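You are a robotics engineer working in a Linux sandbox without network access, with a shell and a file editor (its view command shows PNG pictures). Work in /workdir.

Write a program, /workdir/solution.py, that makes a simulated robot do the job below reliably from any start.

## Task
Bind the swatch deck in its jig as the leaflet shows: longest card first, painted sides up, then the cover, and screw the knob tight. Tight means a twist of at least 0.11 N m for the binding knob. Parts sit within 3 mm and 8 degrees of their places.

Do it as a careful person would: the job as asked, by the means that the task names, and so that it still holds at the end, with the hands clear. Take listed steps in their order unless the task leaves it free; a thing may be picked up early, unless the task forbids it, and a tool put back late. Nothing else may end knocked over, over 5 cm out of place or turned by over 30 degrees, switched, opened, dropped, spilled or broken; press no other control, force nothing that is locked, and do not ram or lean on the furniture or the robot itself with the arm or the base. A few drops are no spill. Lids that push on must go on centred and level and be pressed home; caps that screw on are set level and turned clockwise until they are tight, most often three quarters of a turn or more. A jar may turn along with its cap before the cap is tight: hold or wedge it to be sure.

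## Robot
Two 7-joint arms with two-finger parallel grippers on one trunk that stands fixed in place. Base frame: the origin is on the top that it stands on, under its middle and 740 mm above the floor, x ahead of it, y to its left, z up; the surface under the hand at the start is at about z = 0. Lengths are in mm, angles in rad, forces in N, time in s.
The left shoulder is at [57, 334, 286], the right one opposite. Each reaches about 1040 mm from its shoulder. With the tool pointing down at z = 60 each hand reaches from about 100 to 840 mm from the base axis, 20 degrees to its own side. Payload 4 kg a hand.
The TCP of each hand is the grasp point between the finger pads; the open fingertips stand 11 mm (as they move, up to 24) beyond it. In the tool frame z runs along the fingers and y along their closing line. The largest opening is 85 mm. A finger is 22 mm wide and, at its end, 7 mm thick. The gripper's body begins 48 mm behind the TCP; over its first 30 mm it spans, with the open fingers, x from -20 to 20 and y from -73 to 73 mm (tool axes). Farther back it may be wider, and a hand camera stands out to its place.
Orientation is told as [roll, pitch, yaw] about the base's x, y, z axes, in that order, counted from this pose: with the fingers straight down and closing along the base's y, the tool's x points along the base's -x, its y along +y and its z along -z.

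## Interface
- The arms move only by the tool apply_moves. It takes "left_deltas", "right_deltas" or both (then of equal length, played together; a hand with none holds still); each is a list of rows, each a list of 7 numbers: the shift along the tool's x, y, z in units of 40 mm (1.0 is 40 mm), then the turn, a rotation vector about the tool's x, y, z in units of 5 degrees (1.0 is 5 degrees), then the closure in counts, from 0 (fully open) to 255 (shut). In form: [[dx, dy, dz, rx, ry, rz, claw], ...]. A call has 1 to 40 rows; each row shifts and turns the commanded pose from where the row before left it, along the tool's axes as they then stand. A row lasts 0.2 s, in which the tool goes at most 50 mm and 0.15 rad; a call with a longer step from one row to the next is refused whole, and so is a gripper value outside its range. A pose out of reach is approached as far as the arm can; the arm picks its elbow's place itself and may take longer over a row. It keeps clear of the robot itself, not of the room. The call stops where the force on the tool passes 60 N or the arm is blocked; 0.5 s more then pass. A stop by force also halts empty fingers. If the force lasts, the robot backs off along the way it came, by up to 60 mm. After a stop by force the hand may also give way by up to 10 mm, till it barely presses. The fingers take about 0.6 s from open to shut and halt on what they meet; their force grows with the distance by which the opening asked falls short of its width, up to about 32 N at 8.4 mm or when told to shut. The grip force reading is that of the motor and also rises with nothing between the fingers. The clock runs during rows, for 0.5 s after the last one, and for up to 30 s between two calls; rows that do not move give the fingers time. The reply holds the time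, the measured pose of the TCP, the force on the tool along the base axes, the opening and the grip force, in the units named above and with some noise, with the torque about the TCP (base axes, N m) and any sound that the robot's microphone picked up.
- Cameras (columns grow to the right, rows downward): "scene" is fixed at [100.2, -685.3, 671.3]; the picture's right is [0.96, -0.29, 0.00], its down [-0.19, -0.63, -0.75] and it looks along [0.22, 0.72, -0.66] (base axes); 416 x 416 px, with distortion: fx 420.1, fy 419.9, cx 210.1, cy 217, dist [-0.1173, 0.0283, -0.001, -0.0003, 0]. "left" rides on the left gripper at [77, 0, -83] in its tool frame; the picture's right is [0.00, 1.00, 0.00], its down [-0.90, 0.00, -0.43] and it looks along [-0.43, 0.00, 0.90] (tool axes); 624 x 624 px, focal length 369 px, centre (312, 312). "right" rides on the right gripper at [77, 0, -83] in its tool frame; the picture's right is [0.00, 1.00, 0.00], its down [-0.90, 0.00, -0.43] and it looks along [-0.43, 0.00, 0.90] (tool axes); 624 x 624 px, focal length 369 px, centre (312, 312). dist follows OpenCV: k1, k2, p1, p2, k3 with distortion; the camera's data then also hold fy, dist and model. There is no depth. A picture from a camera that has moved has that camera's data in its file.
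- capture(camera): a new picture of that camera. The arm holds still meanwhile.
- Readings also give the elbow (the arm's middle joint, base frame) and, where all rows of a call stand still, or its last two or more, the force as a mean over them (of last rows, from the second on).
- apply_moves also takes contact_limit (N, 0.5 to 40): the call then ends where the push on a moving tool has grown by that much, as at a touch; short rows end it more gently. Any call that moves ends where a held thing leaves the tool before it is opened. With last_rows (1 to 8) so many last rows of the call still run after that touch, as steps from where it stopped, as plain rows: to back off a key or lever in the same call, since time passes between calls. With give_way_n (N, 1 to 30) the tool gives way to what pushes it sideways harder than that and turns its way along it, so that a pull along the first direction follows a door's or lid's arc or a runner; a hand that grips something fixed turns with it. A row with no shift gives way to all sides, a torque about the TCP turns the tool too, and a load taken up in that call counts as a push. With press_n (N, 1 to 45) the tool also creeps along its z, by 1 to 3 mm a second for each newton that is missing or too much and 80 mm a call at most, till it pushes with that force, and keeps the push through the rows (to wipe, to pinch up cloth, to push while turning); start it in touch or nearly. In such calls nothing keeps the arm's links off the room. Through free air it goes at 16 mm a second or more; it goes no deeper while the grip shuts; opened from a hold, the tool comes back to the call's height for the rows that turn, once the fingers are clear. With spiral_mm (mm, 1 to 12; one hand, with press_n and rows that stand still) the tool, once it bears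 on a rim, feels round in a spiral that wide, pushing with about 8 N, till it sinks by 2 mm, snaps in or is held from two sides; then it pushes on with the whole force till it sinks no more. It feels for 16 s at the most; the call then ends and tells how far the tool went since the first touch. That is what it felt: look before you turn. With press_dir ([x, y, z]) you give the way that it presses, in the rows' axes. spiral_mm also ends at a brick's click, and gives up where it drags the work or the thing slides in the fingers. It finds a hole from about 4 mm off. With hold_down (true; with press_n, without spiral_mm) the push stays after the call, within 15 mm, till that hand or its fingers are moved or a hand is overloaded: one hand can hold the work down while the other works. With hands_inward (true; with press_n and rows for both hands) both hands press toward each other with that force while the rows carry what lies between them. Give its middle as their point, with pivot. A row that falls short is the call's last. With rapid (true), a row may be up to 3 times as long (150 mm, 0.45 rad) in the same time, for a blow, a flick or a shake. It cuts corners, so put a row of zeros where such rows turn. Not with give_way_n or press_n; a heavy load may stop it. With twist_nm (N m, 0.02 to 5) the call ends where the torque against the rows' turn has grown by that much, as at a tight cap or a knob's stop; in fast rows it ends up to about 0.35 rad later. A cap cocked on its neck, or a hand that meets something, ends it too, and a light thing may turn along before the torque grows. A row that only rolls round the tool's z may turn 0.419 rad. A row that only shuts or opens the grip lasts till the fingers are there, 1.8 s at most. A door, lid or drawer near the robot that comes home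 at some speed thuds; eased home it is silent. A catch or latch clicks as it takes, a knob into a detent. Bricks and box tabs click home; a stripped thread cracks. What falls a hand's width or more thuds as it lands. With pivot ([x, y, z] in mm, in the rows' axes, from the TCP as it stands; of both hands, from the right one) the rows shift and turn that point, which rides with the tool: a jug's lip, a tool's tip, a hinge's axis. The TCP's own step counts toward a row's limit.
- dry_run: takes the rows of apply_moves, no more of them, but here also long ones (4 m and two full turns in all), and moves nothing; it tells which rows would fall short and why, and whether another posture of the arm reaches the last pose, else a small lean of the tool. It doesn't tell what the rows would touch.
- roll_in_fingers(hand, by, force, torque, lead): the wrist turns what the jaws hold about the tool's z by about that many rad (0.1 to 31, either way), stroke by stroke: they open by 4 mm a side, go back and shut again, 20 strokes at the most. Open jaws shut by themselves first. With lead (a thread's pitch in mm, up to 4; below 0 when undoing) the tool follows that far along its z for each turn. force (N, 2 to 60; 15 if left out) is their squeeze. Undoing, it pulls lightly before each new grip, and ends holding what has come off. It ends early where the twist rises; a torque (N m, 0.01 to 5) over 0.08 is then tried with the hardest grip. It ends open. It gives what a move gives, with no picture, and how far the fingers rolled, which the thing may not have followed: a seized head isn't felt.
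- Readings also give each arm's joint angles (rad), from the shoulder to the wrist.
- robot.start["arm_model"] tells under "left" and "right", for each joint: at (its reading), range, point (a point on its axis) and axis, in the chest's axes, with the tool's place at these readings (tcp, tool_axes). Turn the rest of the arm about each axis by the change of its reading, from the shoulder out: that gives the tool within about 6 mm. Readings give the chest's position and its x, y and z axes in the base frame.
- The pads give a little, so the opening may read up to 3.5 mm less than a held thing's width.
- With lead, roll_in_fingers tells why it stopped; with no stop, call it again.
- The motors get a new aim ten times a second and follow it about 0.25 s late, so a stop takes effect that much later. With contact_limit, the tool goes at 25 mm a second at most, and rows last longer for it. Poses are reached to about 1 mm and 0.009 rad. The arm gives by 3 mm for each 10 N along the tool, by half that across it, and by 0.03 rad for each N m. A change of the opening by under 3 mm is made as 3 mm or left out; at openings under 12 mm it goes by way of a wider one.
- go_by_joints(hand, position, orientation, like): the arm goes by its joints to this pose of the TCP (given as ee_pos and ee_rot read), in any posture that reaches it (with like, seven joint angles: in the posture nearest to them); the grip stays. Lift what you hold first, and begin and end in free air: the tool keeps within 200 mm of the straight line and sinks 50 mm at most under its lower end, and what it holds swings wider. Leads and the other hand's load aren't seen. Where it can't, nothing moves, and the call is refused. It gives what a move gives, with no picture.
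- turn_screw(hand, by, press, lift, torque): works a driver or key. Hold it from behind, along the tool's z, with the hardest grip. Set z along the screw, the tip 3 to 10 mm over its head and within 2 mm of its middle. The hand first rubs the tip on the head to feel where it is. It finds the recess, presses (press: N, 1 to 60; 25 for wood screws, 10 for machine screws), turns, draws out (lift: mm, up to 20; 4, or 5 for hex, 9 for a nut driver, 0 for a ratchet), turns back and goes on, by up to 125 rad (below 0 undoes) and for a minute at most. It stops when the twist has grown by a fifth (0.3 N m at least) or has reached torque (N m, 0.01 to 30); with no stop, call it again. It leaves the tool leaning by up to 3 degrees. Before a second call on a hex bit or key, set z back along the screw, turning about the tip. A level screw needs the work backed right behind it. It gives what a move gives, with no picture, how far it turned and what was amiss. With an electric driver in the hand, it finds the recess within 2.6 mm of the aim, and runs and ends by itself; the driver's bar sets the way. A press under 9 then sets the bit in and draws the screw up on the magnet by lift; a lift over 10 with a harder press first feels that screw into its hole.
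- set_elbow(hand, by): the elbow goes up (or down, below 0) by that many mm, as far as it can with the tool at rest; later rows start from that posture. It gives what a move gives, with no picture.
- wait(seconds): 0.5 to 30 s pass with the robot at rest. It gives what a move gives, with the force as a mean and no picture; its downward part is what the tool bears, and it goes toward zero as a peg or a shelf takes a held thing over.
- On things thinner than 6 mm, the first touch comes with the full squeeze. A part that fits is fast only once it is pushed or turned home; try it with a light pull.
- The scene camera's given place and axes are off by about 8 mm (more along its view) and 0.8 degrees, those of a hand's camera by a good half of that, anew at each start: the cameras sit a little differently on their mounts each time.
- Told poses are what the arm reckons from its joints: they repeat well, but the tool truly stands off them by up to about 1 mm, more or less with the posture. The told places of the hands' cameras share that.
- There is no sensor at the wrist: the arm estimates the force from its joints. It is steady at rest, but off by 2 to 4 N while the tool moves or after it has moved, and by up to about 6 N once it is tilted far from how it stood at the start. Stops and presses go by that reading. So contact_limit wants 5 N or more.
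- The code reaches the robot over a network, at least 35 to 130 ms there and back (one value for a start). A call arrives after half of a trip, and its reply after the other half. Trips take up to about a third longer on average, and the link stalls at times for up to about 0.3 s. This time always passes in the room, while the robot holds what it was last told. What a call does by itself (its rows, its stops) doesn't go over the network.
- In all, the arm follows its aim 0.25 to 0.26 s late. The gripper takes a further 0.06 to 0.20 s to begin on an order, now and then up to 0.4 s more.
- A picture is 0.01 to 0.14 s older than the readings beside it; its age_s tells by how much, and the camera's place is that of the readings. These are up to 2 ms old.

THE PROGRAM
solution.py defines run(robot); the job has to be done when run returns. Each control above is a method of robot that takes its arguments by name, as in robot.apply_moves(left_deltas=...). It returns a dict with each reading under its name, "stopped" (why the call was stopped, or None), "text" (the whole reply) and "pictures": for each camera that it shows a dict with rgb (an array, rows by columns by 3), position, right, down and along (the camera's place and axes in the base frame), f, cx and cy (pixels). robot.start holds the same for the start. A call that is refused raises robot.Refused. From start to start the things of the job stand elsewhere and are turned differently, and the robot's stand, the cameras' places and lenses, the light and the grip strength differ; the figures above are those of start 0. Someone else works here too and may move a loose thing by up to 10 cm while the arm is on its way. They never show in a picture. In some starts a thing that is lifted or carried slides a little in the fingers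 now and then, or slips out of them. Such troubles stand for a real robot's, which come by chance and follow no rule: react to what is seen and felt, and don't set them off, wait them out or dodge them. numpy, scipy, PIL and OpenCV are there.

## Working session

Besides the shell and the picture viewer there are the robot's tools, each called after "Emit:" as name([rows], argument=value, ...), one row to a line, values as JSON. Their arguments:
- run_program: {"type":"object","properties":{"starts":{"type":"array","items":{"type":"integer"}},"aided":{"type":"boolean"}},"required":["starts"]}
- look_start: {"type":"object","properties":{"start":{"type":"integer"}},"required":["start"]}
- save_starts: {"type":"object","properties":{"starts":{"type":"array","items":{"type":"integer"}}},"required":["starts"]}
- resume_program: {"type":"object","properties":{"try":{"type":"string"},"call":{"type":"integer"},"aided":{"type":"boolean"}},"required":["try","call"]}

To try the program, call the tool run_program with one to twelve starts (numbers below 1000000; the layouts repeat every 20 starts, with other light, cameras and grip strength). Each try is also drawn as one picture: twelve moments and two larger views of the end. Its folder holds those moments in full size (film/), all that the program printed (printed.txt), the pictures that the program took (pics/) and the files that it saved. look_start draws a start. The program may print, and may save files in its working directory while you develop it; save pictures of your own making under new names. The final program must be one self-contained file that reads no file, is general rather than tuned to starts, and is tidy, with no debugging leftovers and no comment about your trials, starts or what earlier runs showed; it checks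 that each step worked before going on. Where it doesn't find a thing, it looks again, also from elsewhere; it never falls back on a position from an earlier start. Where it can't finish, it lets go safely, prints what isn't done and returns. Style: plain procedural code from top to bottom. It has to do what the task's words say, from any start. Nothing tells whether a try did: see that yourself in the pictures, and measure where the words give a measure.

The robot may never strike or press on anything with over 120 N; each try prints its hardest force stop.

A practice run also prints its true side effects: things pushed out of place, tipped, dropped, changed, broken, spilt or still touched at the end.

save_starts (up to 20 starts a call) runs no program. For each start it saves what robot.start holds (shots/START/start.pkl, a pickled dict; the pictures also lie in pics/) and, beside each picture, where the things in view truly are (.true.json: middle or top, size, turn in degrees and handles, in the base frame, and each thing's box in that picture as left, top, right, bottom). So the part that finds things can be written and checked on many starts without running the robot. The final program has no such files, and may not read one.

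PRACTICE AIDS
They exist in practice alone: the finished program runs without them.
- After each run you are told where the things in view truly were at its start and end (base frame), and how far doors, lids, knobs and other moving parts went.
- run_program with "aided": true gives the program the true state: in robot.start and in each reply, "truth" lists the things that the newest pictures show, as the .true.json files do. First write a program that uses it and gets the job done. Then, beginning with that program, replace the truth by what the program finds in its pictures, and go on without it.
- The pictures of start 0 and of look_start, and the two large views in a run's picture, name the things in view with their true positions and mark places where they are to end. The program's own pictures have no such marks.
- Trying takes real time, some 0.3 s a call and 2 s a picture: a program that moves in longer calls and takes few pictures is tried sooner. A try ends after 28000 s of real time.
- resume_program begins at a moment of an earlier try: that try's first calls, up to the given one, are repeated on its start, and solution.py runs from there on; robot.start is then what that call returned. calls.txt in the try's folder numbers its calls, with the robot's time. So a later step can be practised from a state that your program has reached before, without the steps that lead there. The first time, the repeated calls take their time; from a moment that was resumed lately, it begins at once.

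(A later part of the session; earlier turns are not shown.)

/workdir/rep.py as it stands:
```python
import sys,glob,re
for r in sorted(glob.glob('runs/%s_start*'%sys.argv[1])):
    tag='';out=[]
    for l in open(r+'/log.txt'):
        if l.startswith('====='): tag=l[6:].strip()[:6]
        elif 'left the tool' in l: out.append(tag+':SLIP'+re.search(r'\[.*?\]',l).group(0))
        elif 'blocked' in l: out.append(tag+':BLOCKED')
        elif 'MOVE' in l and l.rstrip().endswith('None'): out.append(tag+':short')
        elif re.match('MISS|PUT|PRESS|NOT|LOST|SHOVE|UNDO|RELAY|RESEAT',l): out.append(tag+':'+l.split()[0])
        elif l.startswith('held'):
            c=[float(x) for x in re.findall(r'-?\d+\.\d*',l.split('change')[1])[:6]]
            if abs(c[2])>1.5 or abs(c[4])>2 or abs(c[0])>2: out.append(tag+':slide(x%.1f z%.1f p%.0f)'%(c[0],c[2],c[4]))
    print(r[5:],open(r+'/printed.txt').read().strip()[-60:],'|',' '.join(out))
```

Emit:
run_program(starts=[132,133,134,135,136,137,138,139,140,141,142,143])

```text
start 132: the program ran to its end; ended at 625 s after 410 calls; force stops 0; side effects: none; picture: runs/089_start132/film.png
truly, at the start (base frame, mm): umber swatch card middle [404.0, -23.0, 15.0], turned -90.0 degrees; sienna swatch card middle [304.0, -257.0, 15.0], turned -90.0 degrees; sap swatch card middle [412.0, -389.0, 15.0], turned -90.0 degrees; leaf swatch card middle [416.0, 109.0, 15.0], turned -90.0 degrees; viridian swatch card middle [420.0, -191.0, 15.0], turned -90.0 degrees; cerulean swatch card middle [424.0, -323.0, 15.0], turned -90.0 degrees; ultramarine swatch card middle [284.0, 43.0, 15.0], turned -90.0 degrees; violet swatch card middle [432.0, 43.0, 15.0], turned -90.0 degrees; rose swatch card middle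 [276.0, -323.0, 15.0], turned -90.0 degrees; alizarin swatch card middle [272.0, -191.0, 15.0], turned -90.0 degrees; burnt orange swatch card middle [268.0, 109.0, 15.0], turned -90.0 degrees; gold swatch card middle [264.0, -389.0, 15.0], turned -90.0 degrees; lemon swatch card middle [452.0, -257.0, 15.0], turned -90.0 degrees; deck cover middle [257.0, -23.0, 16.0], turned -90.0 degrees; binding knob middle [468.0, -102.0, 15.0], turned 100.0 degrees; swatch leaflet middle [623.0, -155.0, 133.0], turned -89.0 degrees
truly, at the end (base frame, mm): umber swatch card middle [352.0, -106.0, 23.0], turned -90.0 degrees; sienna swatch card middle [356.0, -106.0, 25.0], turned -90.0 degrees; sap swatch card middle [359.0, -106.0, 27.0], turned -90.0 degrees; leaf swatch card middle [363.0, -106.0, 29.0], turned -90.0 degrees; viridian swatch card middle [368.0, -106.0, 31.0], turned -90.0 degrees; cerulean swatch card middle [371.0, -106.0, 33.0], turned -90.0 degrees; ultramarine swatch card middle [376.0, -106.0, 35.0], turned -90.0 degrees; violet swatch card middle [380.0, -106.0, 37.0], turned -90.0 degrees; rose swatch card middle [384.0, -106.0, 39.0], turned -90.0 degrees; alizarin swatch card middle [388.0, -106.0, 41.0], turned -90.0 degrees; burnt orange swatch card middle [391.0, -106.0, 43.0], turned -90.0 degrees; gold swatch card middle [396.0, -106.0, 45.0], turned -90.0 degrees; lemon swatch card middle [400.0, -106.0, 47.0], turned -90.0 degrees; deck cover middle [404.0, -106.0, 49.0], turned -90.0 degrees; binding knob middle [425.0, -106.0, 59.0], turned -31.0 degrees; deck back middle [348.0, -106.0, 37.0], turned -90.0 degrees
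The deck is bound and the knob is tight.

start 133: the program ran to its end; ended at 582 s after 400 calls; force stops 0; side effects: none; picture: runs/089_start133/film.png
truly, at the start (base frame, mm): umber swatch card middle [354.0, 127.0, 15.0], turned -90.0 degrees; sienna swatch card middle [254.0, -107.0, 15.0], turned -90.0 degrees; sap swatch card middle [362.0, -239.0, 15.0], turned -90.0 degrees; leaf swatch card middle [366.0, 259.0, 15.0], turned -90.0 degrees; viridian swatch card middle [370.0, -41.0, 15.0], turned -90.0 degrees; cerulean swatch card middle [374.0, -173.0, 15.0], turned -90.0 degrees; ultramarine swatch card middle [234.0, 193.0, 15.0], turned -90.0 degrees; violet swatch card middle [382.0, 193.0, 15.0], turned -90.0 degrees; rose swatch card middle [226.0, -173.0, 15.0], turned -90.0 degrees; alizarin swatch card middle [222.0, -41.0, 15.0], turned -90.0 degrees; burnt orange swatch card middle [218.0, 259.0, 15.0], turned -90.0 degrees; gold swatch card middle [214.0, -239.0, 15.0], turned -90.0 degrees; lemon swatch card middle [402.0, -107.0, 15.0], turned -90.0 degrees; deck cover middle [207.0, 127.0, 16.0], turned -90.0 degrees; binding knob middle [445.0, 39.0, 15.0], turned -135.0 degrees; swatch leaflet middle [583.0, -32.0, 133.0], turned -90.0 degrees
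truly, at the end (base frame, mm): umber swatch card middle [302.0, 42.0, 23.0], turned -90.0 degrees; sienna swatch card middle [307.0, 42.0, 25.0], turned -90.0 degrees; sap swatch card middle [311.0, 43.0, 27.0], turned -90.0 degrees; leaf swatch card middle [315.0, 43.0, 29.0], turned -90.0 degrees; viridian swatch card middle [319.0, 43.0, 31.0], turned -90.0 degrees; cerulean swatch card middle [323.0, 43.0, 33.0], turned -90.0 degrees; ultramarine swatch card middle [327.0, 43.0, 35.0], turned -90.0 degrees; violet swatch card middle [331.0, 42.0, 37.0], turned -89.0 degrees; rose swatch card middle [335.0, 43.0, 39.0], turned -89.0 degrees; alizarin swatch card middle [339.0, 43.0, 41.0], turned -89.0 degrees; burnt orange swatch card middle [343.0, 43.0, 43.0], turned -90.0 degrees; gold swatch card middle [347.0, 43.0, 45.0], turned -90.0 degrees; lemon swatch card middle [351.0, 43.0, 47.0], turned -90.0 degrees; deck cover middle [356.0, 43.0, 49.0], turned -89.0 degrees; binding knob middle [375.0, 43.0, 59.0], turned 91.0 degrees; deck back middle [298.0, 43.0, 37.0], turned -90.0 degrees
The deck is bound and the knob is tight.

start 134: the program ran to its end; ended at 613 s after 405 calls; force stops 0; side effects: none; picture: runs/089_start134/film.png
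truly, at the start (base frame, mm): umber swatch card middle [354.0, 27.0, 15.0], turned -90.0 degrees; sienna swatch card middle [254.0, -207.0, 15.0], turned -90.0 degrees; sap swatch card middle [362.0, -339.0, 15.0], turned -90.0 degrees; leaf swatch card middle [366.0, 159.0, 15.0], turned -90.0 degrees; viridian swatch card middle [370.0, -141.0, 15.0], turned -90.0 degrees; cerulean swatch card middle [374.0, -273.0, 15.0], turned -90.0 degrees; ultramarine swatch card middle [234.0, 93.0, 15.0], turned -90.0 degrees; violet swatch card middle [382.0, 93.0, 15.0], turned -90.0 degrees; rose swatch card middle [226.0, -273.0, 15.0], turned -90.0 degrees; alizarin swatch card middle [222.0, -141.0, 15.0], turned -90.0 degrees; burnt orange swatch card middle [218.0, 159.0, 15.0], turned -90.0 degrees; gold swatch card middle [214.0, -339.0, 15.0], turned -90.0 degrees; lemon swatch card middle [402.0, -207.0, 15.0], turned -90.0 degrees; deck cover middle [207.0, 27.0, 16.0], turned -90.0 degrees; binding knob middle [418.0, -27.0, 15.0], turned 36.0 degrees; swatch leaflet middle [570.0, -80.0, 133.0], turned -90.0 degrees
truly, at the end (base frame, mm): umber swatch card middle [302.0, -57.0, 23.0], turned -90.0 degrees; sienna swatch card middle [306.0, -57.0, 25.0], turned -90.0 degrees; sap swatch card middle [310.0, -57.0, 27.0], turned -90.0 degrees; leaf swatch card middle [314.0, -57.0, 29.0], turned -90.0 degrees; viridian swatch card middle [318.0, -57.0, 31.0], turned -90.0 degrees; cerulean swatch card middle [323.0, -57.0, 33.0], turned -90.0 degrees; ultramarine swatch card middle [327.0, -57.0, 35.0], turned -90.0 degrees; violet swatch card middle [331.0, -57.0, 37.0], turned -90.0 degrees; rose swatch card middle [335.0, -57.0, 39.0], turned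 -90.0 degrees; alizarin swatch card middle [339.0, -57.0, 41.0], turned -90.0 degrees; burnt orange swatch card middle [343.0, -57.0, 43.0], turned -90.0 degrees; gold swatch card middle [347.0, -57.0, 45.0], turned -90.0 degrees; lemon swatch card middle [351.0, -57.0, 47.0], turned -90.0 degrees; deck cover middle [356.0, -57.0, 49.0], turned -90.0 degrees; binding knob middle [375.0, -57.0, 59.0], turned -95.0 degrees; deck back middle [298.0, -57.0, 37.0], turned -90.0 degrees
The deck is bound and the knob is tight.

start 135: the program ran to its end; ended at 608 s after 406 calls; force stops 0; side effects: none; picture: runs/089_start135/film.png
truly, at the start (base frame, mm): umber swatch card middle [354.0, 27.0, 15.0], turned -90.0 degrees; sienna swatch card middle [254.0, -207.0, 15.0], turned -90.0 degrees; sap swatch card middle [362.0, -339.0, 15.0], turned -90.0 degrees; leaf swatch card middle [366.0, 159.0, 15.0], turned -90.0 degrees; viridian swatch card middle [370.0, -141.0, 15.0], turned -90.0 degrees; cerulean swatch card middle [374.0, -273.0, 15.0], turned -90.0 degrees; ultramarine swatch card middle [234.0, 93.0, 15.0], turned -90.0 degrees; violet swatch card middle [382.0, 93.0, 15.0], turned -90.0 degrees; rose swatch card middle [226.0, -273.0, 15.0], turned -90.0 degrees; alizarin swatch card middle [222.0, -141.0, 15.0], turned -90.0 degrees; burnt orange swatch card middle [218.0, 159.0, 15.0], turned -90.0 degrees; gold swatch card middle [214.0, -339.0, 15.0], turned -90.0 degrees; lemon swatch card middle [402.0, -207.0, 15.0], turned -90.0 degrees; deck cover middle [207.0, 27.0, 16.0], turned -90.0 degrees; binding knob middle [414.0, -45.0, 15.0], turned -164.0 degrees; swatch leaflet middle [576.0, -60.0, 133.0],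 turned -92.0 degrees
truly, at the end (base frame, mm): umber swatch card middle [302.0, -58.0, 23.0], turned -89.0 degrees; sienna swatch card middle [306.0, -58.0, 25.0], turned -89.0 degrees; sap swatch card middle [310.0, -58.0, 27.0], turned -89.0 degrees; leaf swatch card middle [314.0, -58.0, 29.0], turned -89.0 degrees; viridian swatch card middle [318.0, -58.0, 31.0], turned -89.0 degrees; cerulean swatch card middle [322.0, -58.0, 33.0], turned -89.0 degrees; ultramarine swatch card middle [326.0, -58.0, 35.0], turned -89.0 degrees; violet swatch card middle [330.0, -58.0, 37.0], turned -88.0 degrees; rose swatch card middle [334.0, -58.0, 39.0], turned -88.0 degrees; alizarin swatch card middle [338.0, -58.0, 41.0], turned -88.0 degrees; burnt orange swatch card middle [342.0, -58.0, 43.0], turned -88.0 degrees; gold swatch card middle [346.0, -57.0, 45.0], turned -88.0 degrees; lemon swatch card middle [350.0, -57.0, 47.0], turned -88.0 degrees; deck cover middle [355.0, -57.0, 49.0], turned -89.0 degrees; binding knob middle [375.0, -57.0, 59.0], turned 61.0 degrees; deck back middle [298.0, -58.0, 37.0], turned -89.0 degrees
The deck is bound and the knob is tight.

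start 136: the program ran to its end; ended at 596 s after 417 calls; force stops 0; side effects: none; picture: runs/089_start136/film.png
truly, at the start (base frame, mm): umber swatch card middle [354.0, -23.0, 15.0], turned -90.0 degrees; sienna swatch card middle [254.0, -257.0, 15.0], turned -90.0 degrees; sap swatch card middle [362.0, -389.0, 15.0], turned -90.0 degrees; leaf swatch card middle [366.0, 109.0, 15.0], turned -90.0 degrees; viridian swatch card middle [370.0, -191.0, 15.0], turned -90.0 degrees; cerulean swatch card middle [374.0, -323.0, 15.0], turned -90.0 degrees; ultramarine swatch card middle [234.0, 43.0, 15.0], turned -90.0 degrees; violet swatch card middle [382.0, 43.0, 15.0], turned -90.0 degrees; rose swatch card middle [226.0, -323.0, 15.0], turned -90.0 degrees; alizarin swatch card middle [222.0, -191.0, 15.0], turned -90.0 degrees; burnt orange swatch card middle [218.0, 109.0, 15.0], turned -90.0 degrees; gold swatch card middle [214.0, -389.0, 15.0], turned -90.0 degrees; lemon swatch card middle [402.0, -257.0, 15.0], turned -90.0 degrees; deck cover middle [207.0, -23.0, 16.0], turned -90.0 degrees; binding knob middle [429.0, -107.0, 15.0], turned 90.0 degrees; swatch leaflet middle [574.0, -127.0, 133.0], turned -91.0 degrees
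truly, at the end (base frame, mm): umber swatch card middle [302.0, -108.0, 23.0], turned -90.0 degrees; sienna swatch card middle [306.0, -108.0, 25.0], turned -90.0 degrees; sap swatch card middle [310.0, -108.0, 27.0], turned -90.0 degrees; leaf swatch card middle [314.0, -108.0, 29.0], turned -90.0 degrees; viridian swatch card middle [318.0, -108.0, 31.0], turned -90.0 degrees; cerulean swatch card middle [322.0, -108.0, 33.0], turned -90.0 degrees; ultramarine swatch card middle [326.0, -108.0, 35.0], turned -90.0 degrees; violet swatch card middle [330.0, -107.0, 37.0], turned -90.0 degrees; rose swatch card middle [334.0, -108.0, 39.0], turned -89.0 degrees; alizarin swatch card middle [338.0, -108.0, 41.0], turned -89.0 degrees; burnt orange swatch card middle [342.0, -107.0, 43.0], turned -89.0 degrees; gold swatch card middle [346.0, -107.0, 45.0], turned -89.0 degrees; lemon swatch card middle [349.0, -107.0, 47.0], turned -89.0 degrees; deck cover middle [355.0, -107.0, 49.0], turned -89.0 degrees; binding knob middle [375.0, -107.0, 59.0], turned -44.0 degrees; deck back middle [298.0, -108.0, 37.0], turned -89.0 degrees
The deck is bound and the knob is tight.

start 137: the program ran to its end; ended at 589 s after 406 calls; force stops 0; side effects: none; picture: runs/089_start137/film.png
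truly, at the start (base frame, mm): umber swatch card middle [304.0, 127.0, 15.0], turned -90.0 degrees; sienna swatch card middle [204.0, -107.0, 15.0], turned -90.0 degrees; sap swatch card middle [312.0, -239.0, 15.0], turned -90.0 degrees; leaf swatch card middle [316.0, 259.0, 15.0], turned -90.0 degrees; viridian swatch card middle [320.0, -41.0, 15.0], turned -90.0 degrees; cerulean swatch card middle [324.0, -173.0, 15.0], turned -90.0 degrees; ultramarine swatch card middle [184.0, 193.0, 15.0], turned -90.0 degrees; violet swatch card middle [332.0, 193.0, 15.0], turned -90.0 degrees; rose swatch card middle [176.0, -173.0, 15.0], turned -90.0 degrees; alizarin swatch card middle [172.0, -41.0, 15.0], turned -90.0 degrees; burnt orange swatch card middle [168.0, 259.0, 15.0], turned -90.0 degrees; gold swatch card middle [164.0, -239.0, 15.0], turned -90.0 degrees; lemon swatch card middle [352.0, -107.0, 15.0], turned -90.0 degrees; deck cover middle [157.0, 127.0, 16.0], turned -90.0 degrees; binding knob middle [372.0, 53.0, 15.0], turned -41.0 degrees; swatch leaflet middle [534.0, -2.0, 133.0], turned -90.0 degrees
truly, at the end (base frame, mm): umber swatch card middle [251.0, 43.0, 23.0], turned -90.0 degrees; sienna swatch card middle [255.0, 43.0, 25.0], turned -90.0 degrees; sap swatch card middle [259.0, 43.0, 27.0], turned -90.0 degrees; leaf swatch card middle [264.0, 43.0, 29.0], turned -90.0 degrees; viridian swatch card middle [267.0, 43.0, 31.0], turned -90.0 degrees; cerulean swatch card middle [271.0, 43.0, 33.0], turned -90.0 degrees; ultramarine swatch card middle [275.0, 43.0, 35.0], turned -90.0 degrees; violet swatch card middle [279.0, 43.0, 37.0], turned -90.0 degrees; rose swatch card middle [283.0, 43.0, 39.0], turned -90.0 degrees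; alizarin swatch card middle [287.0, 43.0, 41.0], turned -90.0 degrees; burnt orange swatch card middle [292.0, 43.0, 43.0], turned -90.0 degrees; gold swatch card middle [296.0, 43.0, 45.0], turned -90.0 degrees; lemon swatch card middle [300.0, 44.0, 47.0], turned -90.0 degrees; deck cover middle [304.0, 44.0, 49.0], turned -90.0 degrees; binding knob middle [324.0, 43.0, 59.0], turned -175.0 degrees; deck back middle [247.0, 43.0, 37.0], turned -90.0 degrees
The deck is bound and the knob is tight.

start 138: the program ran to its end; ended at 526 s after 424 calls; force stops 0; side effects: none; picture: runs/089_start138/film.png
truly, at the start (base frame, mm): umber swatch card middle [354.0, 27.0, 15.0], turned -90.0 degrees; sienna swatch card middle [254.0, -207.0, 15.0], turned -90.0 degrees; sap swatch card middle [362.0, -339.0, 15.0], turned -90.0 degrees; leaf swatch card middle [366.0, 159.0, 15.0], turned -90.0 degrees; viridian swatch card middle [370.0, -141.0, 15.0], turned -90.0 degrees; cerulean swatch card middle [374.0, -273.0, 15.0], turned -90.0 degrees; ultramarine swatch card middle [234.0, 93.0, 15.0], turned -90.0 degrees; violet swatch card middle [382.0, 93.0, 15.0], turned -90.0 degrees; rose swatch card middle [226.0, -273.0, 15.0], turned -90.0 degrees; alizarin swatch card middle [222.0, -141.0, 15.0], turned -90.0 degrees; burnt orange swatch card middle [218.0, 159.0, 15.0], turned -90.0 degrees; gold swatch card middle [214.0, -339.0, 15.0], turned -90.0 degrees; lemon swatch card middle [402.0, -207.0, 15.0], turned -90.0 degrees; deck cover middle [207.0, 27.0, 16.0], turned -90.0 degrees; binding knob middle [420.0, -76.0, 15.0], turned -13.0 degrees; swatch leaflet middle [577.0, -43.0, 133.0], turned -91.0 degrees
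truly, at the end (base frame, mm): umber swatch card middle [302.0, -56.0, 23.0], turned -90.0 degrees; sienna swatch card middle [307.0, -56.0, 25.0], turned -90.0 degrees; sap swatch card middle [310.0, -56.0, 27.0], turned -90.0 degrees; leaf swatch card middle [314.0, -56.0, 29.0], turned -90.0 degrees; viridian swatch card middle [318.0, -56.0, 31.0], turned -90.0 degrees; cerulean swatch card middle [322.0, -56.0, 32.0], turned -90.0 degrees; ultramarine swatch card middle [326.0, -56.0, 34.0], turned -90.0 degrees; violet swatch card middle [331.0, -56.0, 36.0], turned -90.0 degrees; rose swatch card middle [334.0, -56.0, 38.0], turned -90.0 degrees; alizarin swatch card middle [338.0, -56.0, 40.0], turned -90.0 degrees; burnt orange swatch card middle [342.0, -56.0, 42.0], turned -90.0 degrees; gold swatch card middle [346.0, -56.0, 44.0], turned -90.0 degrees; lemon swatch card middle [350.0, -56.0, 46.0], turned -90.0 degrees; deck cover middle [354.0, -56.0, 48.0], turned -90.0 degrees; binding knob middle [428.0, -25.0, 15.0], turned -49.0 degrees; blue t-shirt middle [283.0, 325.0, 24.0], its own corners (two of the hem, then the upper outer ends) [[291.0, 295.0, 1.0], [303.0, 317.0, 1.0], [260.0, 374.0, 1.0], [364.0, 309.0, 7.0]], the middle of its top edge [223.0, 324.0, 10.0], 23% lying open
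Not done: the knob was not found. Not fitted: knob.

start 139: the program ran to its end; ended at 598 s after 410 calls; force stops 0; side effects: none; picture: runs/089_start139/film.png
truly, at the start (base frame, mm): umber swatch card middle [354.0, 27.0, 15.0], turned -90.0 degrees; sienna swatch card middle [254.0, -207.0, 15.0], turned -90.0 degrees; sap swatch card middle [362.0, -339.0, 15.0], turned -90.0 degrees; leaf swatch card middle [366.0, 159.0, 15.0], turned -90.0 degrees; viridian swatch card middle [370.0, -141.0, 15.0], turned -90.0 degrees; cerulean swatch card middle [374.0, -273.0, 15.0], turned -90.0 degrees; ultramarine swatch card middle [234.0, 93.0, 15.0], turned -90.0 degrees; violet swatch card middle [382.0, 93.0, 15.0], turned -90.0 degrees; rose swatch card middle [226.0, -273.0, 15.0], turned -90.0 degrees; alizarin swatch card middle [222.0, -141.0, 15.0], turned -90.0 degrees; burnt orange swatch card middle [218.0, 159.0, 15.0], turned -90.0 degrees; gold swatch card middle [214.0, -339.0, 15.0], turned -90.0 degrees; lemon swatch card middle [402.0, -207.0, 15.0], turned -90.0 degrees; deck cover middle [207.0, 27.0, 16.0], turned -90.0 degrees; binding knob middle [415.0, -84.0, 15.0], turned 9.0 degrees; swatch leaflet middle [578.0, -127.0, 133.0], turned -89.0 degrees
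truly, at the end (base frame, mm): umber swatch card middle [302.0, -56.0, 23.0], turned -91.0 degrees; sienna swatch card middle [305.0, -56.0, 25.0], turned -91.0 degrees; sap swatch card middle [310.0, -56.0, 27.0], turned -91.0 degrees; leaf swatch card middle [314.0, -56.0, 29.0], turned -91.0 degrees; viridian swatch card middle [318.0, -56.0, 31.0], turned -90.0 degrees; cerulean swatch card middle [322.0, -56.0, 33.0], turned -90.0 degrees; ultramarine swatch card middle [326.0, -56.0, 35.0], turned -90.0 degrees; violet swatch card middle [330.0, -56.0, 37.0], turned -90.0 degrees; rose swatch card middle [334.0, -56.0, 39.0], turned -90.0 degrees; alizarin swatch card middle [338.0, -56.0, 41.0], turned -90.0 degrees; burnt orange swatch card middle [342.0, -56.0, 43.0], turned -90.0 degrees; gold swatch card middle [345.0, -56.0, 45.0], turned -90.0 degrees; lemon swatch card middle [350.0, -56.0, 47.0], turned -90.0 degrees; deck cover middle [355.0, -56.0, 49.0], turned -90.0 degrees; binding knob middle [375.0, -56.0, 59.0], turned -128.0 degrees; deck back middle [298.0, -56.0, 37.0], turned -90.0 degrees
The deck is bound and the knob is tight.

start 140: the program ran to its end; ended at 600 s after 406 calls; force stops 0; side effects: none; picture: runs/089_start140/film.png
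truly, at the start (base frame, mm): umber swatch card middle [404.0, 77.0, 15.0], turned -90.0 degrees; sienna swatch card middle [304.0, -157.0, 15.0], turned -90.0 degrees; sap swatch card middle [412.0, -289.0, 15.0], turned -90.0 degrees; leaf swatch card middle [416.0, 209.0, 15.0], turned -90.0 degrees; viridian swatch card middle [420.0, -91.0, 15.0], turned -90.0 degrees; cerulean swatch card middle [424.0, -223.0, 15.0], turned -90.0 degrees; ultramarine swatch card middle [284.0, 143.0, 15.0], turned -90.0 degrees; violet swatch card middle [432.0, 143.0, 15.0], turned -90.0 degrees; rose swatch card middle [276.0, -223.0, 15.0], turned -90.0 degrees; alizarin swatch card middle [272.0, -91.0, 15.0], turned -90.0 degrees; burnt orange swatch card middle [268.0, 209.0, 15.0], turned -90.0 degrees; gold swatch card middle [264.0, -289.0, 15.0], turned -90.0 degrees; lemon swatch card middle [452.0, -157.0, 15.0], turned -90.0 degrees; deck cover middle [257.0, 77.0, 16.0], turned -90.0 degrees; binding knob middle [491.0, 25.0, 15.0], turned 166.0 degrees; swatch leaflet middle [628.0, -56.0, 133.0], turned -91.0 degrees
truly, at the end (base frame, mm): umber swatch card middle [352.0, -6.0, 23.0], turned -91.0 degrees; sienna swatch card middle [356.0, -6.0, 25.0], turned -91.0 degrees; sap swatch card middle [360.0, -6.0, 27.0], turned -91.0 degrees; leaf swatch card middle [364.0, -6.0, 29.0], turned -91.0 degrees; viridian swatch card middle [368.0, -6.0, 31.0], turned -91.0 degrees; cerulean swatch card middle [372.0, -6.0, 33.0], turned -91.0 degrees; ultramarine swatch card middle [376.0, -6.0, 35.0], turned -91.0 degrees; violet swatch card middle [380.0, -6.0, 37.0], turned -91.0 degrees; rose swatch card middle [384.0, -6.0, 39.0], turned -91.0 degrees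; alizarin swatch card middle [388.0, -6.0, 41.0], turned -91.0 degrees; burnt orange swatch card middle [392.0, -6.0, 43.0], turned -91.0 degrees; gold swatch card middle [395.0, -6.0, 45.0], turned -91.0 degrees; lemon swatch card middle [399.0, -6.0, 47.0], turned -91.0 degrees; deck cover middle [404.0, -6.0, 49.0], turned -91.0 degrees; binding knob middle [425.0, -6.0, 59.0], turned 27.0 degrees; deck back middle [348.0, -6.0, 37.0], turned -91.0 degrees
The deck is bound and the knob is tight.

start 141: the program ran to its end; ended at 615 s after 414 calls; force stops 0; side effects: none; picture: runs/089_start141/film.png
truly, at the start (base frame, mm): umber swatch card middle [304.0, 127.0, 15.0], turned -90.0 degrees; sienna swatch card middle [204.0, -107.0, 15.0], turned -90.0 degrees; sap swatch card middle [312.0, -239.0, 15.0], turned -90.0 degrees; leaf swatch card middle [316.0, 259.0, 15.0], turned -90.0 degrees; viridian swatch card middle [320.0, -41.0, 15.0], turned -90.0 degrees; cerulean swatch card middle [324.0, -173.0, 15.0], turned -90.0 degrees; ultramarine swatch card middle [184.0, 193.0, 15.0], turned -90.0 degrees; violet swatch card middle [332.0, 193.0, 15.0], turned -90.0 degrees; rose swatch card middle [176.0, -173.0, 15.0], turned -90.0 degrees; alizarin swatch card middle [172.0, -41.0, 15.0], turned -90.0 degrees; burnt orange swatch card middle [168.0, 259.0, 15.0], turned -90.0 degrees; gold swatch card middle [164.0, -239.0, 15.0], turned -90.0 degrees; lemon swatch card middle [352.0, -107.0, 15.0], turned -90.0 degrees; deck cover middle [157.0, 127.0, 16.0], turned -90.0 degrees; binding knob middle [346.0, 84.0, 15.0], turned 0.0 degrees; swatch leaflet middle [522.0, 19.0, 133.0], turned -90.0 degrees
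truly, at the end (base frame, mm): umber swatch card middle [251.0, 44.0, 23.0], turned -90.0 degrees; sienna swatch card middle [256.0, 44.0, 25.0], turned -90.0 degrees; sap swatch card middle [260.0, 44.0, 27.0], turned -90.0 degrees; leaf swatch card middle [264.0, 44.0, 29.0], turned -90.0 degrees; viridian swatch card middle [268.0, 44.0, 31.0], turned -90.0 degrees; cerulean swatch card middle [272.0, 44.0, 33.0], turned -90.0 degrees; ultramarine swatch card middle [276.0, 44.0, 35.0], turned -90.0 degrees; violet swatch card middle [280.0, 44.0, 37.0], turned -91.0 degrees; rose swatch card middle [283.0, 44.0, 39.0], turned -91.0 degrees; alizarin swatch card middle [287.0, 44.0, 41.0], turned -90.0 degrees; burnt orange swatch card middle [292.0, 44.0, 43.0], turned -90.0 degrees; gold swatch card middle [296.0, 44.0, 45.0], turned -90.0 degrees; lemon swatch card middle [300.0, 44.0, 47.0], turned -90.0 degrees; deck cover middle [304.0, 44.0, 49.0], turned -90.0 degrees; binding knob middle [325.0, 43.0, 59.0], turned -180.0 degrees; deck back middle [248.0, 44.0, 37.0], turned -91.0 degrees
The deck is bound and the knob is tight.

start 142: the program ran to its end; ended at 618 s after 411 calls; force stops 0; side effects: none; picture: runs/089_start142/film.png
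truly, at the start (base frame, mm): umber swatch card middle [354.0, 127.0, 15.0], turned -90.0 degrees; sienna swatch card middle [254.0, -107.0, 15.0], turned -90.0 degrees; sap swatch card middle [362.0, -239.0, 15.0], turned -90.0 degrees; leaf swatch card middle [366.0, 259.0, 15.0], turned -90.0 degrees; viridian swatch card middle [370.0, -41.0, 15.0], turned -90.0 degrees; cerulean swatch card middle [374.0, -173.0, 15.0], turned -90.0 degrees; ultramarine swatch card middle [234.0, 193.0, 15.0], turned -90.0 degrees; violet swatch card middle [382.0, 193.0, 15.0], turned -90.0 degrees; rose swatch card middle [226.0, -173.0, 15.0], turned -90.0 degrees; alizarin swatch card middle [222.0, -41.0, 15.0], turned -90.0 degrees; burnt orange swatch card middle [218.0, 259.0, 15.0], turned -90.0 degrees; gold swatch card middle [214.0, -239.0, 15.0], turned -90.0 degrees; lemon swatch card middle [402.0, -107.0, 15.0], turned -90.0 degrees; deck cover middle [207.0, 127.0, 16.0], turned -90.0 degrees; binding knob middle [429.0, 43.0, 15.0], turned 90.0 degrees; deck back middle [298.0, 43.0, 37.0], turned -90.0 degrees
truly, at the end (base frame, mm): umber swatch card middle [301.0, 44.0, 23.0], turned -91.0 degrees; sienna swatch card middle [305.0, 44.0, 25.0], turned -91.0 degrees; sap swatch card middle [309.0, 44.0, 27.0], turned -90.0 degrees; leaf swatch card middle [313.0, 44.0, 29.0], turned -91.0 degrees; viridian swatch card middle [318.0, 44.0, 31.0], turned -91.0 degrees; cerulean swatch card middle [321.0, 44.0, 33.0], turned -90.0 degrees; ultramarine swatch card middle [326.0, 44.0, 35.0], turned -90.0 degrees; violet swatch card middle [330.0, 44.0, 37.0], turned -90.0 degrees; rose swatch card middle [333.0, 44.0, 39.0], turned -90.0 degrees;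 alizarin swatch card middle [337.0, 44.0, 41.0], turned -90.0 degrees; burnt orange swatch card middle [341.0, 44.0, 43.0], turned -90.0 degrees; gold swatch card middle [345.0, 44.0, 45.0], turned -90.0 degrees; lemon swatch card middle [349.0, 44.0, 47.0], turned -89.0 degrees; deck cover middle [354.0, 44.0, 49.0], turned -89.0 degrees; binding knob middle [375.0, 44.0, 59.0], turned -54.0 degrees; deck back middle [298.0, 44.0, 37.0], turned -90.0 degrees
The deck is bound and the knob is tight.

start 143: the program ran to its end; ended at 593 s after 410 calls; force stops 0; side effects: none; picture: runs/089_start143/film.png
truly, at the start (base frame, mm): umber swatch card middle [354.0, -23.0, 15.0], turned -90.0 degrees; sienna swatch card middle [254.0, -257.0, 15.0], turned -90.0 degrees; sap swatch card middle [362.0, -389.0, 15.0], turned -90.0 degrees; leaf swatch card middle [366.0, 109.0, 15.0], turned -90.0 degrees; viridian swatch card middle [370.0, -191.0, 15.0], turned -90.0 degrees; cerulean swatch card middle [374.0, -323.0, 15.0], turned -90.0 degrees; ultramarine swatch card middle [234.0, 43.0, 15.0], turned -90.0 degrees; violet swatch card middle [382.0, 43.0, 15.0], turned -90.0 degrees; rose swatch card middle [226.0, -323.0, 15.0], turned -90.0 degrees; alizarin swatch card middle [222.0, -191.0, 15.0], turned -90.0 degrees; burnt orange swatch card middle [218.0, 109.0, 15.0], turned -90.0 degrees; gold swatch card middle [214.0, -389.0, 15.0], turned -90.0 degrees; lemon swatch card middle [402.0, -257.0, 15.0], turned -90.0 degrees; deck cover middle [207.0, -23.0, 16.0], turned -90.0 degrees; binding knob middle [434.0, -128.0, 15.0], turned -142.0 degrees; swatch leaflet middle [576.0, -175.0, 133.0], turned -90.0 degrees
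truly, at the end (base frame, mm): umber swatch card middle [302.0, -108.0, 23.0], turned -90.0 degrees; sienna swatch card middle [306.0, -108.0, 25.0], turned -90.0 degrees; sap swatch card middle [311.0, -108.0, 27.0], turned -90.0 degrees; leaf swatch card middle [315.0, -108.0, 29.0], turned -90.0 degrees; viridian swatch card middle [319.0, -108.0, 31.0], turned -90.0 degrees; cerulean swatch card middle [323.0, -108.0, 33.0], turned -90.0 degrees; ultramarine swatch card middle [327.0, -108.0, 35.0], turned -90.0 degrees; violet swatch card middle [331.0, -108.0, 37.0], turned -90.0 degrees; rose swatch card middle [335.0, -108.0, 39.0], turned -90.0 degrees; alizarin swatch card middle [339.0, -107.0, 41.0], turned -90.0 degrees; burnt orange swatch card middle [342.0, -108.0, 43.0], turned -89.0 degrees; gold swatch card middle [347.0, -107.0, 45.0], turned -89.0 degrees; lemon swatch card middle [351.0, -107.0, 47.0], turned -88.0 degrees; deck cover middle [356.0, -107.0, 49.0], turned -88.0 degrees; binding knob middle [375.0, -107.0, 59.0], turned 78.0 degrees; deck back middle [298.0, -107.0, 37.0], turned -89.0 degrees
The deck is bound and the knob is tight.
```

```bash
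cd /workdir && python3 rep.py 089 | tail -40; sed -n '/===== knob/,$p' runs/089_start138/log.txt; cat runs/089_start138/printed.txt; ls runs/089_start138 runs/089_start138/pics | tail -40
```

```text
089_start132 The deck is bound and the knob is tight. | 98 mm :slide(x0.6 z-1.7 p0)
089_start133 The deck is bound and the knob is tight. | 
089_start134 The deck is bound and the knob is tight. | 
089_start135 The deck is bound and the knob is tight. | 114 mm:slide(x-0.6 z-3.2 p-0)
089_start136 The deck is bound and the knob is tight. | 114 mm:MISS
089_start137 The deck is bound and the knob is tight. | 
089_start138 Not done: the knob was not found. Not fitted: knob. | 106 mm:slide(x0.0 z-2.9 p-1) 82 mm :short 82 mm :LOST knob t:SLIP[411.72 -46.32  95.  ]
089_start139 The deck is bound and the knob is tight. | 
089_start140 The deck is bound and the knob is tight. | 162 mm:slide(x-0.2 z-2.6 p-0) 130 mm:slide(x-0.3 z2.4 p-4) 130 mm:slide(x-0.1 z-5.0 p0)
089_start141 The deck is bound and the knob is tight. | 162 mm:slide(x0.2 z-1.9 p0) 130 mm:slide(x0.1 z-2.6 p0) 82 mm :slide(x-0.1 z-4.5 p2)
089_start142 The deck is bound and the knob is tight. | 
089_start143 The deck is bound and the knob is tight. | 114 mm:slide(x-0.8 z-2.1 p-0) cover :slide(x1.8 z-0.6 p-2)
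===== knob t 465.8
  pic 68 t 469.1
disc [411.76 -46.06  23.9 ] rpy [-0. -0. -0.] share 1.00 marks 0.007 
  pic 69 t 473.2
disc [411.71 -46.31  23.29] rpy [ 0.   -0.    0.02] share 0.88 marks 0.005 
knob grasp [411.85 -46.31  34.  ] rpy [0. 0. 0.] clearance 6.1036216389261995
grip 21.2
   MOVE [411.72 -46.32  95.  ] rpy [-0.01  0.    0.  ] err [-0.38 -0.28  0.2 ] [-0.2 -2.   0. ] [-1.3, 0.4, -0.4] stopped in row 2 (right hand): the held thing left the tool; the commanded pose is now the measured one
  pic 70 t 484.8
disc [427.25 -23.67  17.12] rpy [-0.  0.  0.] share 0.62 marks 0.129 
  pic 71 t 490.5
  pic 72 t 496.1
  pic 73 t 499.9
  pic 74 t 503.9
  pic 75 t 507.6
  pic 76 t 513.1
  pic 77 t 518.7
  pic 78 t 523.9
Not done: the knob was not found. Not fitted: knob.
373_right.json
373_right.png
380_right.json
380_right.png
385_right.json
385_right.png
391_right.json
391_right.png
395_right.json
395_right.png
402_right.json
402_right.png
407_right.json
407_right.png
415_right.json
415_right.png
429_right.json
429_right.png
432_right.json
432_right.png
435_right.json
435_right.png
443_right.json
443_right.png
447_right.json
447_right.png
450_right.json
450_right.png
453_right.json
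453_right.png
456_right.json
456_right.png
459_right.json
459_right.png
462_right.json
462_right.png
466_right.json
466_right.png
469_right.json
469_right.png
```

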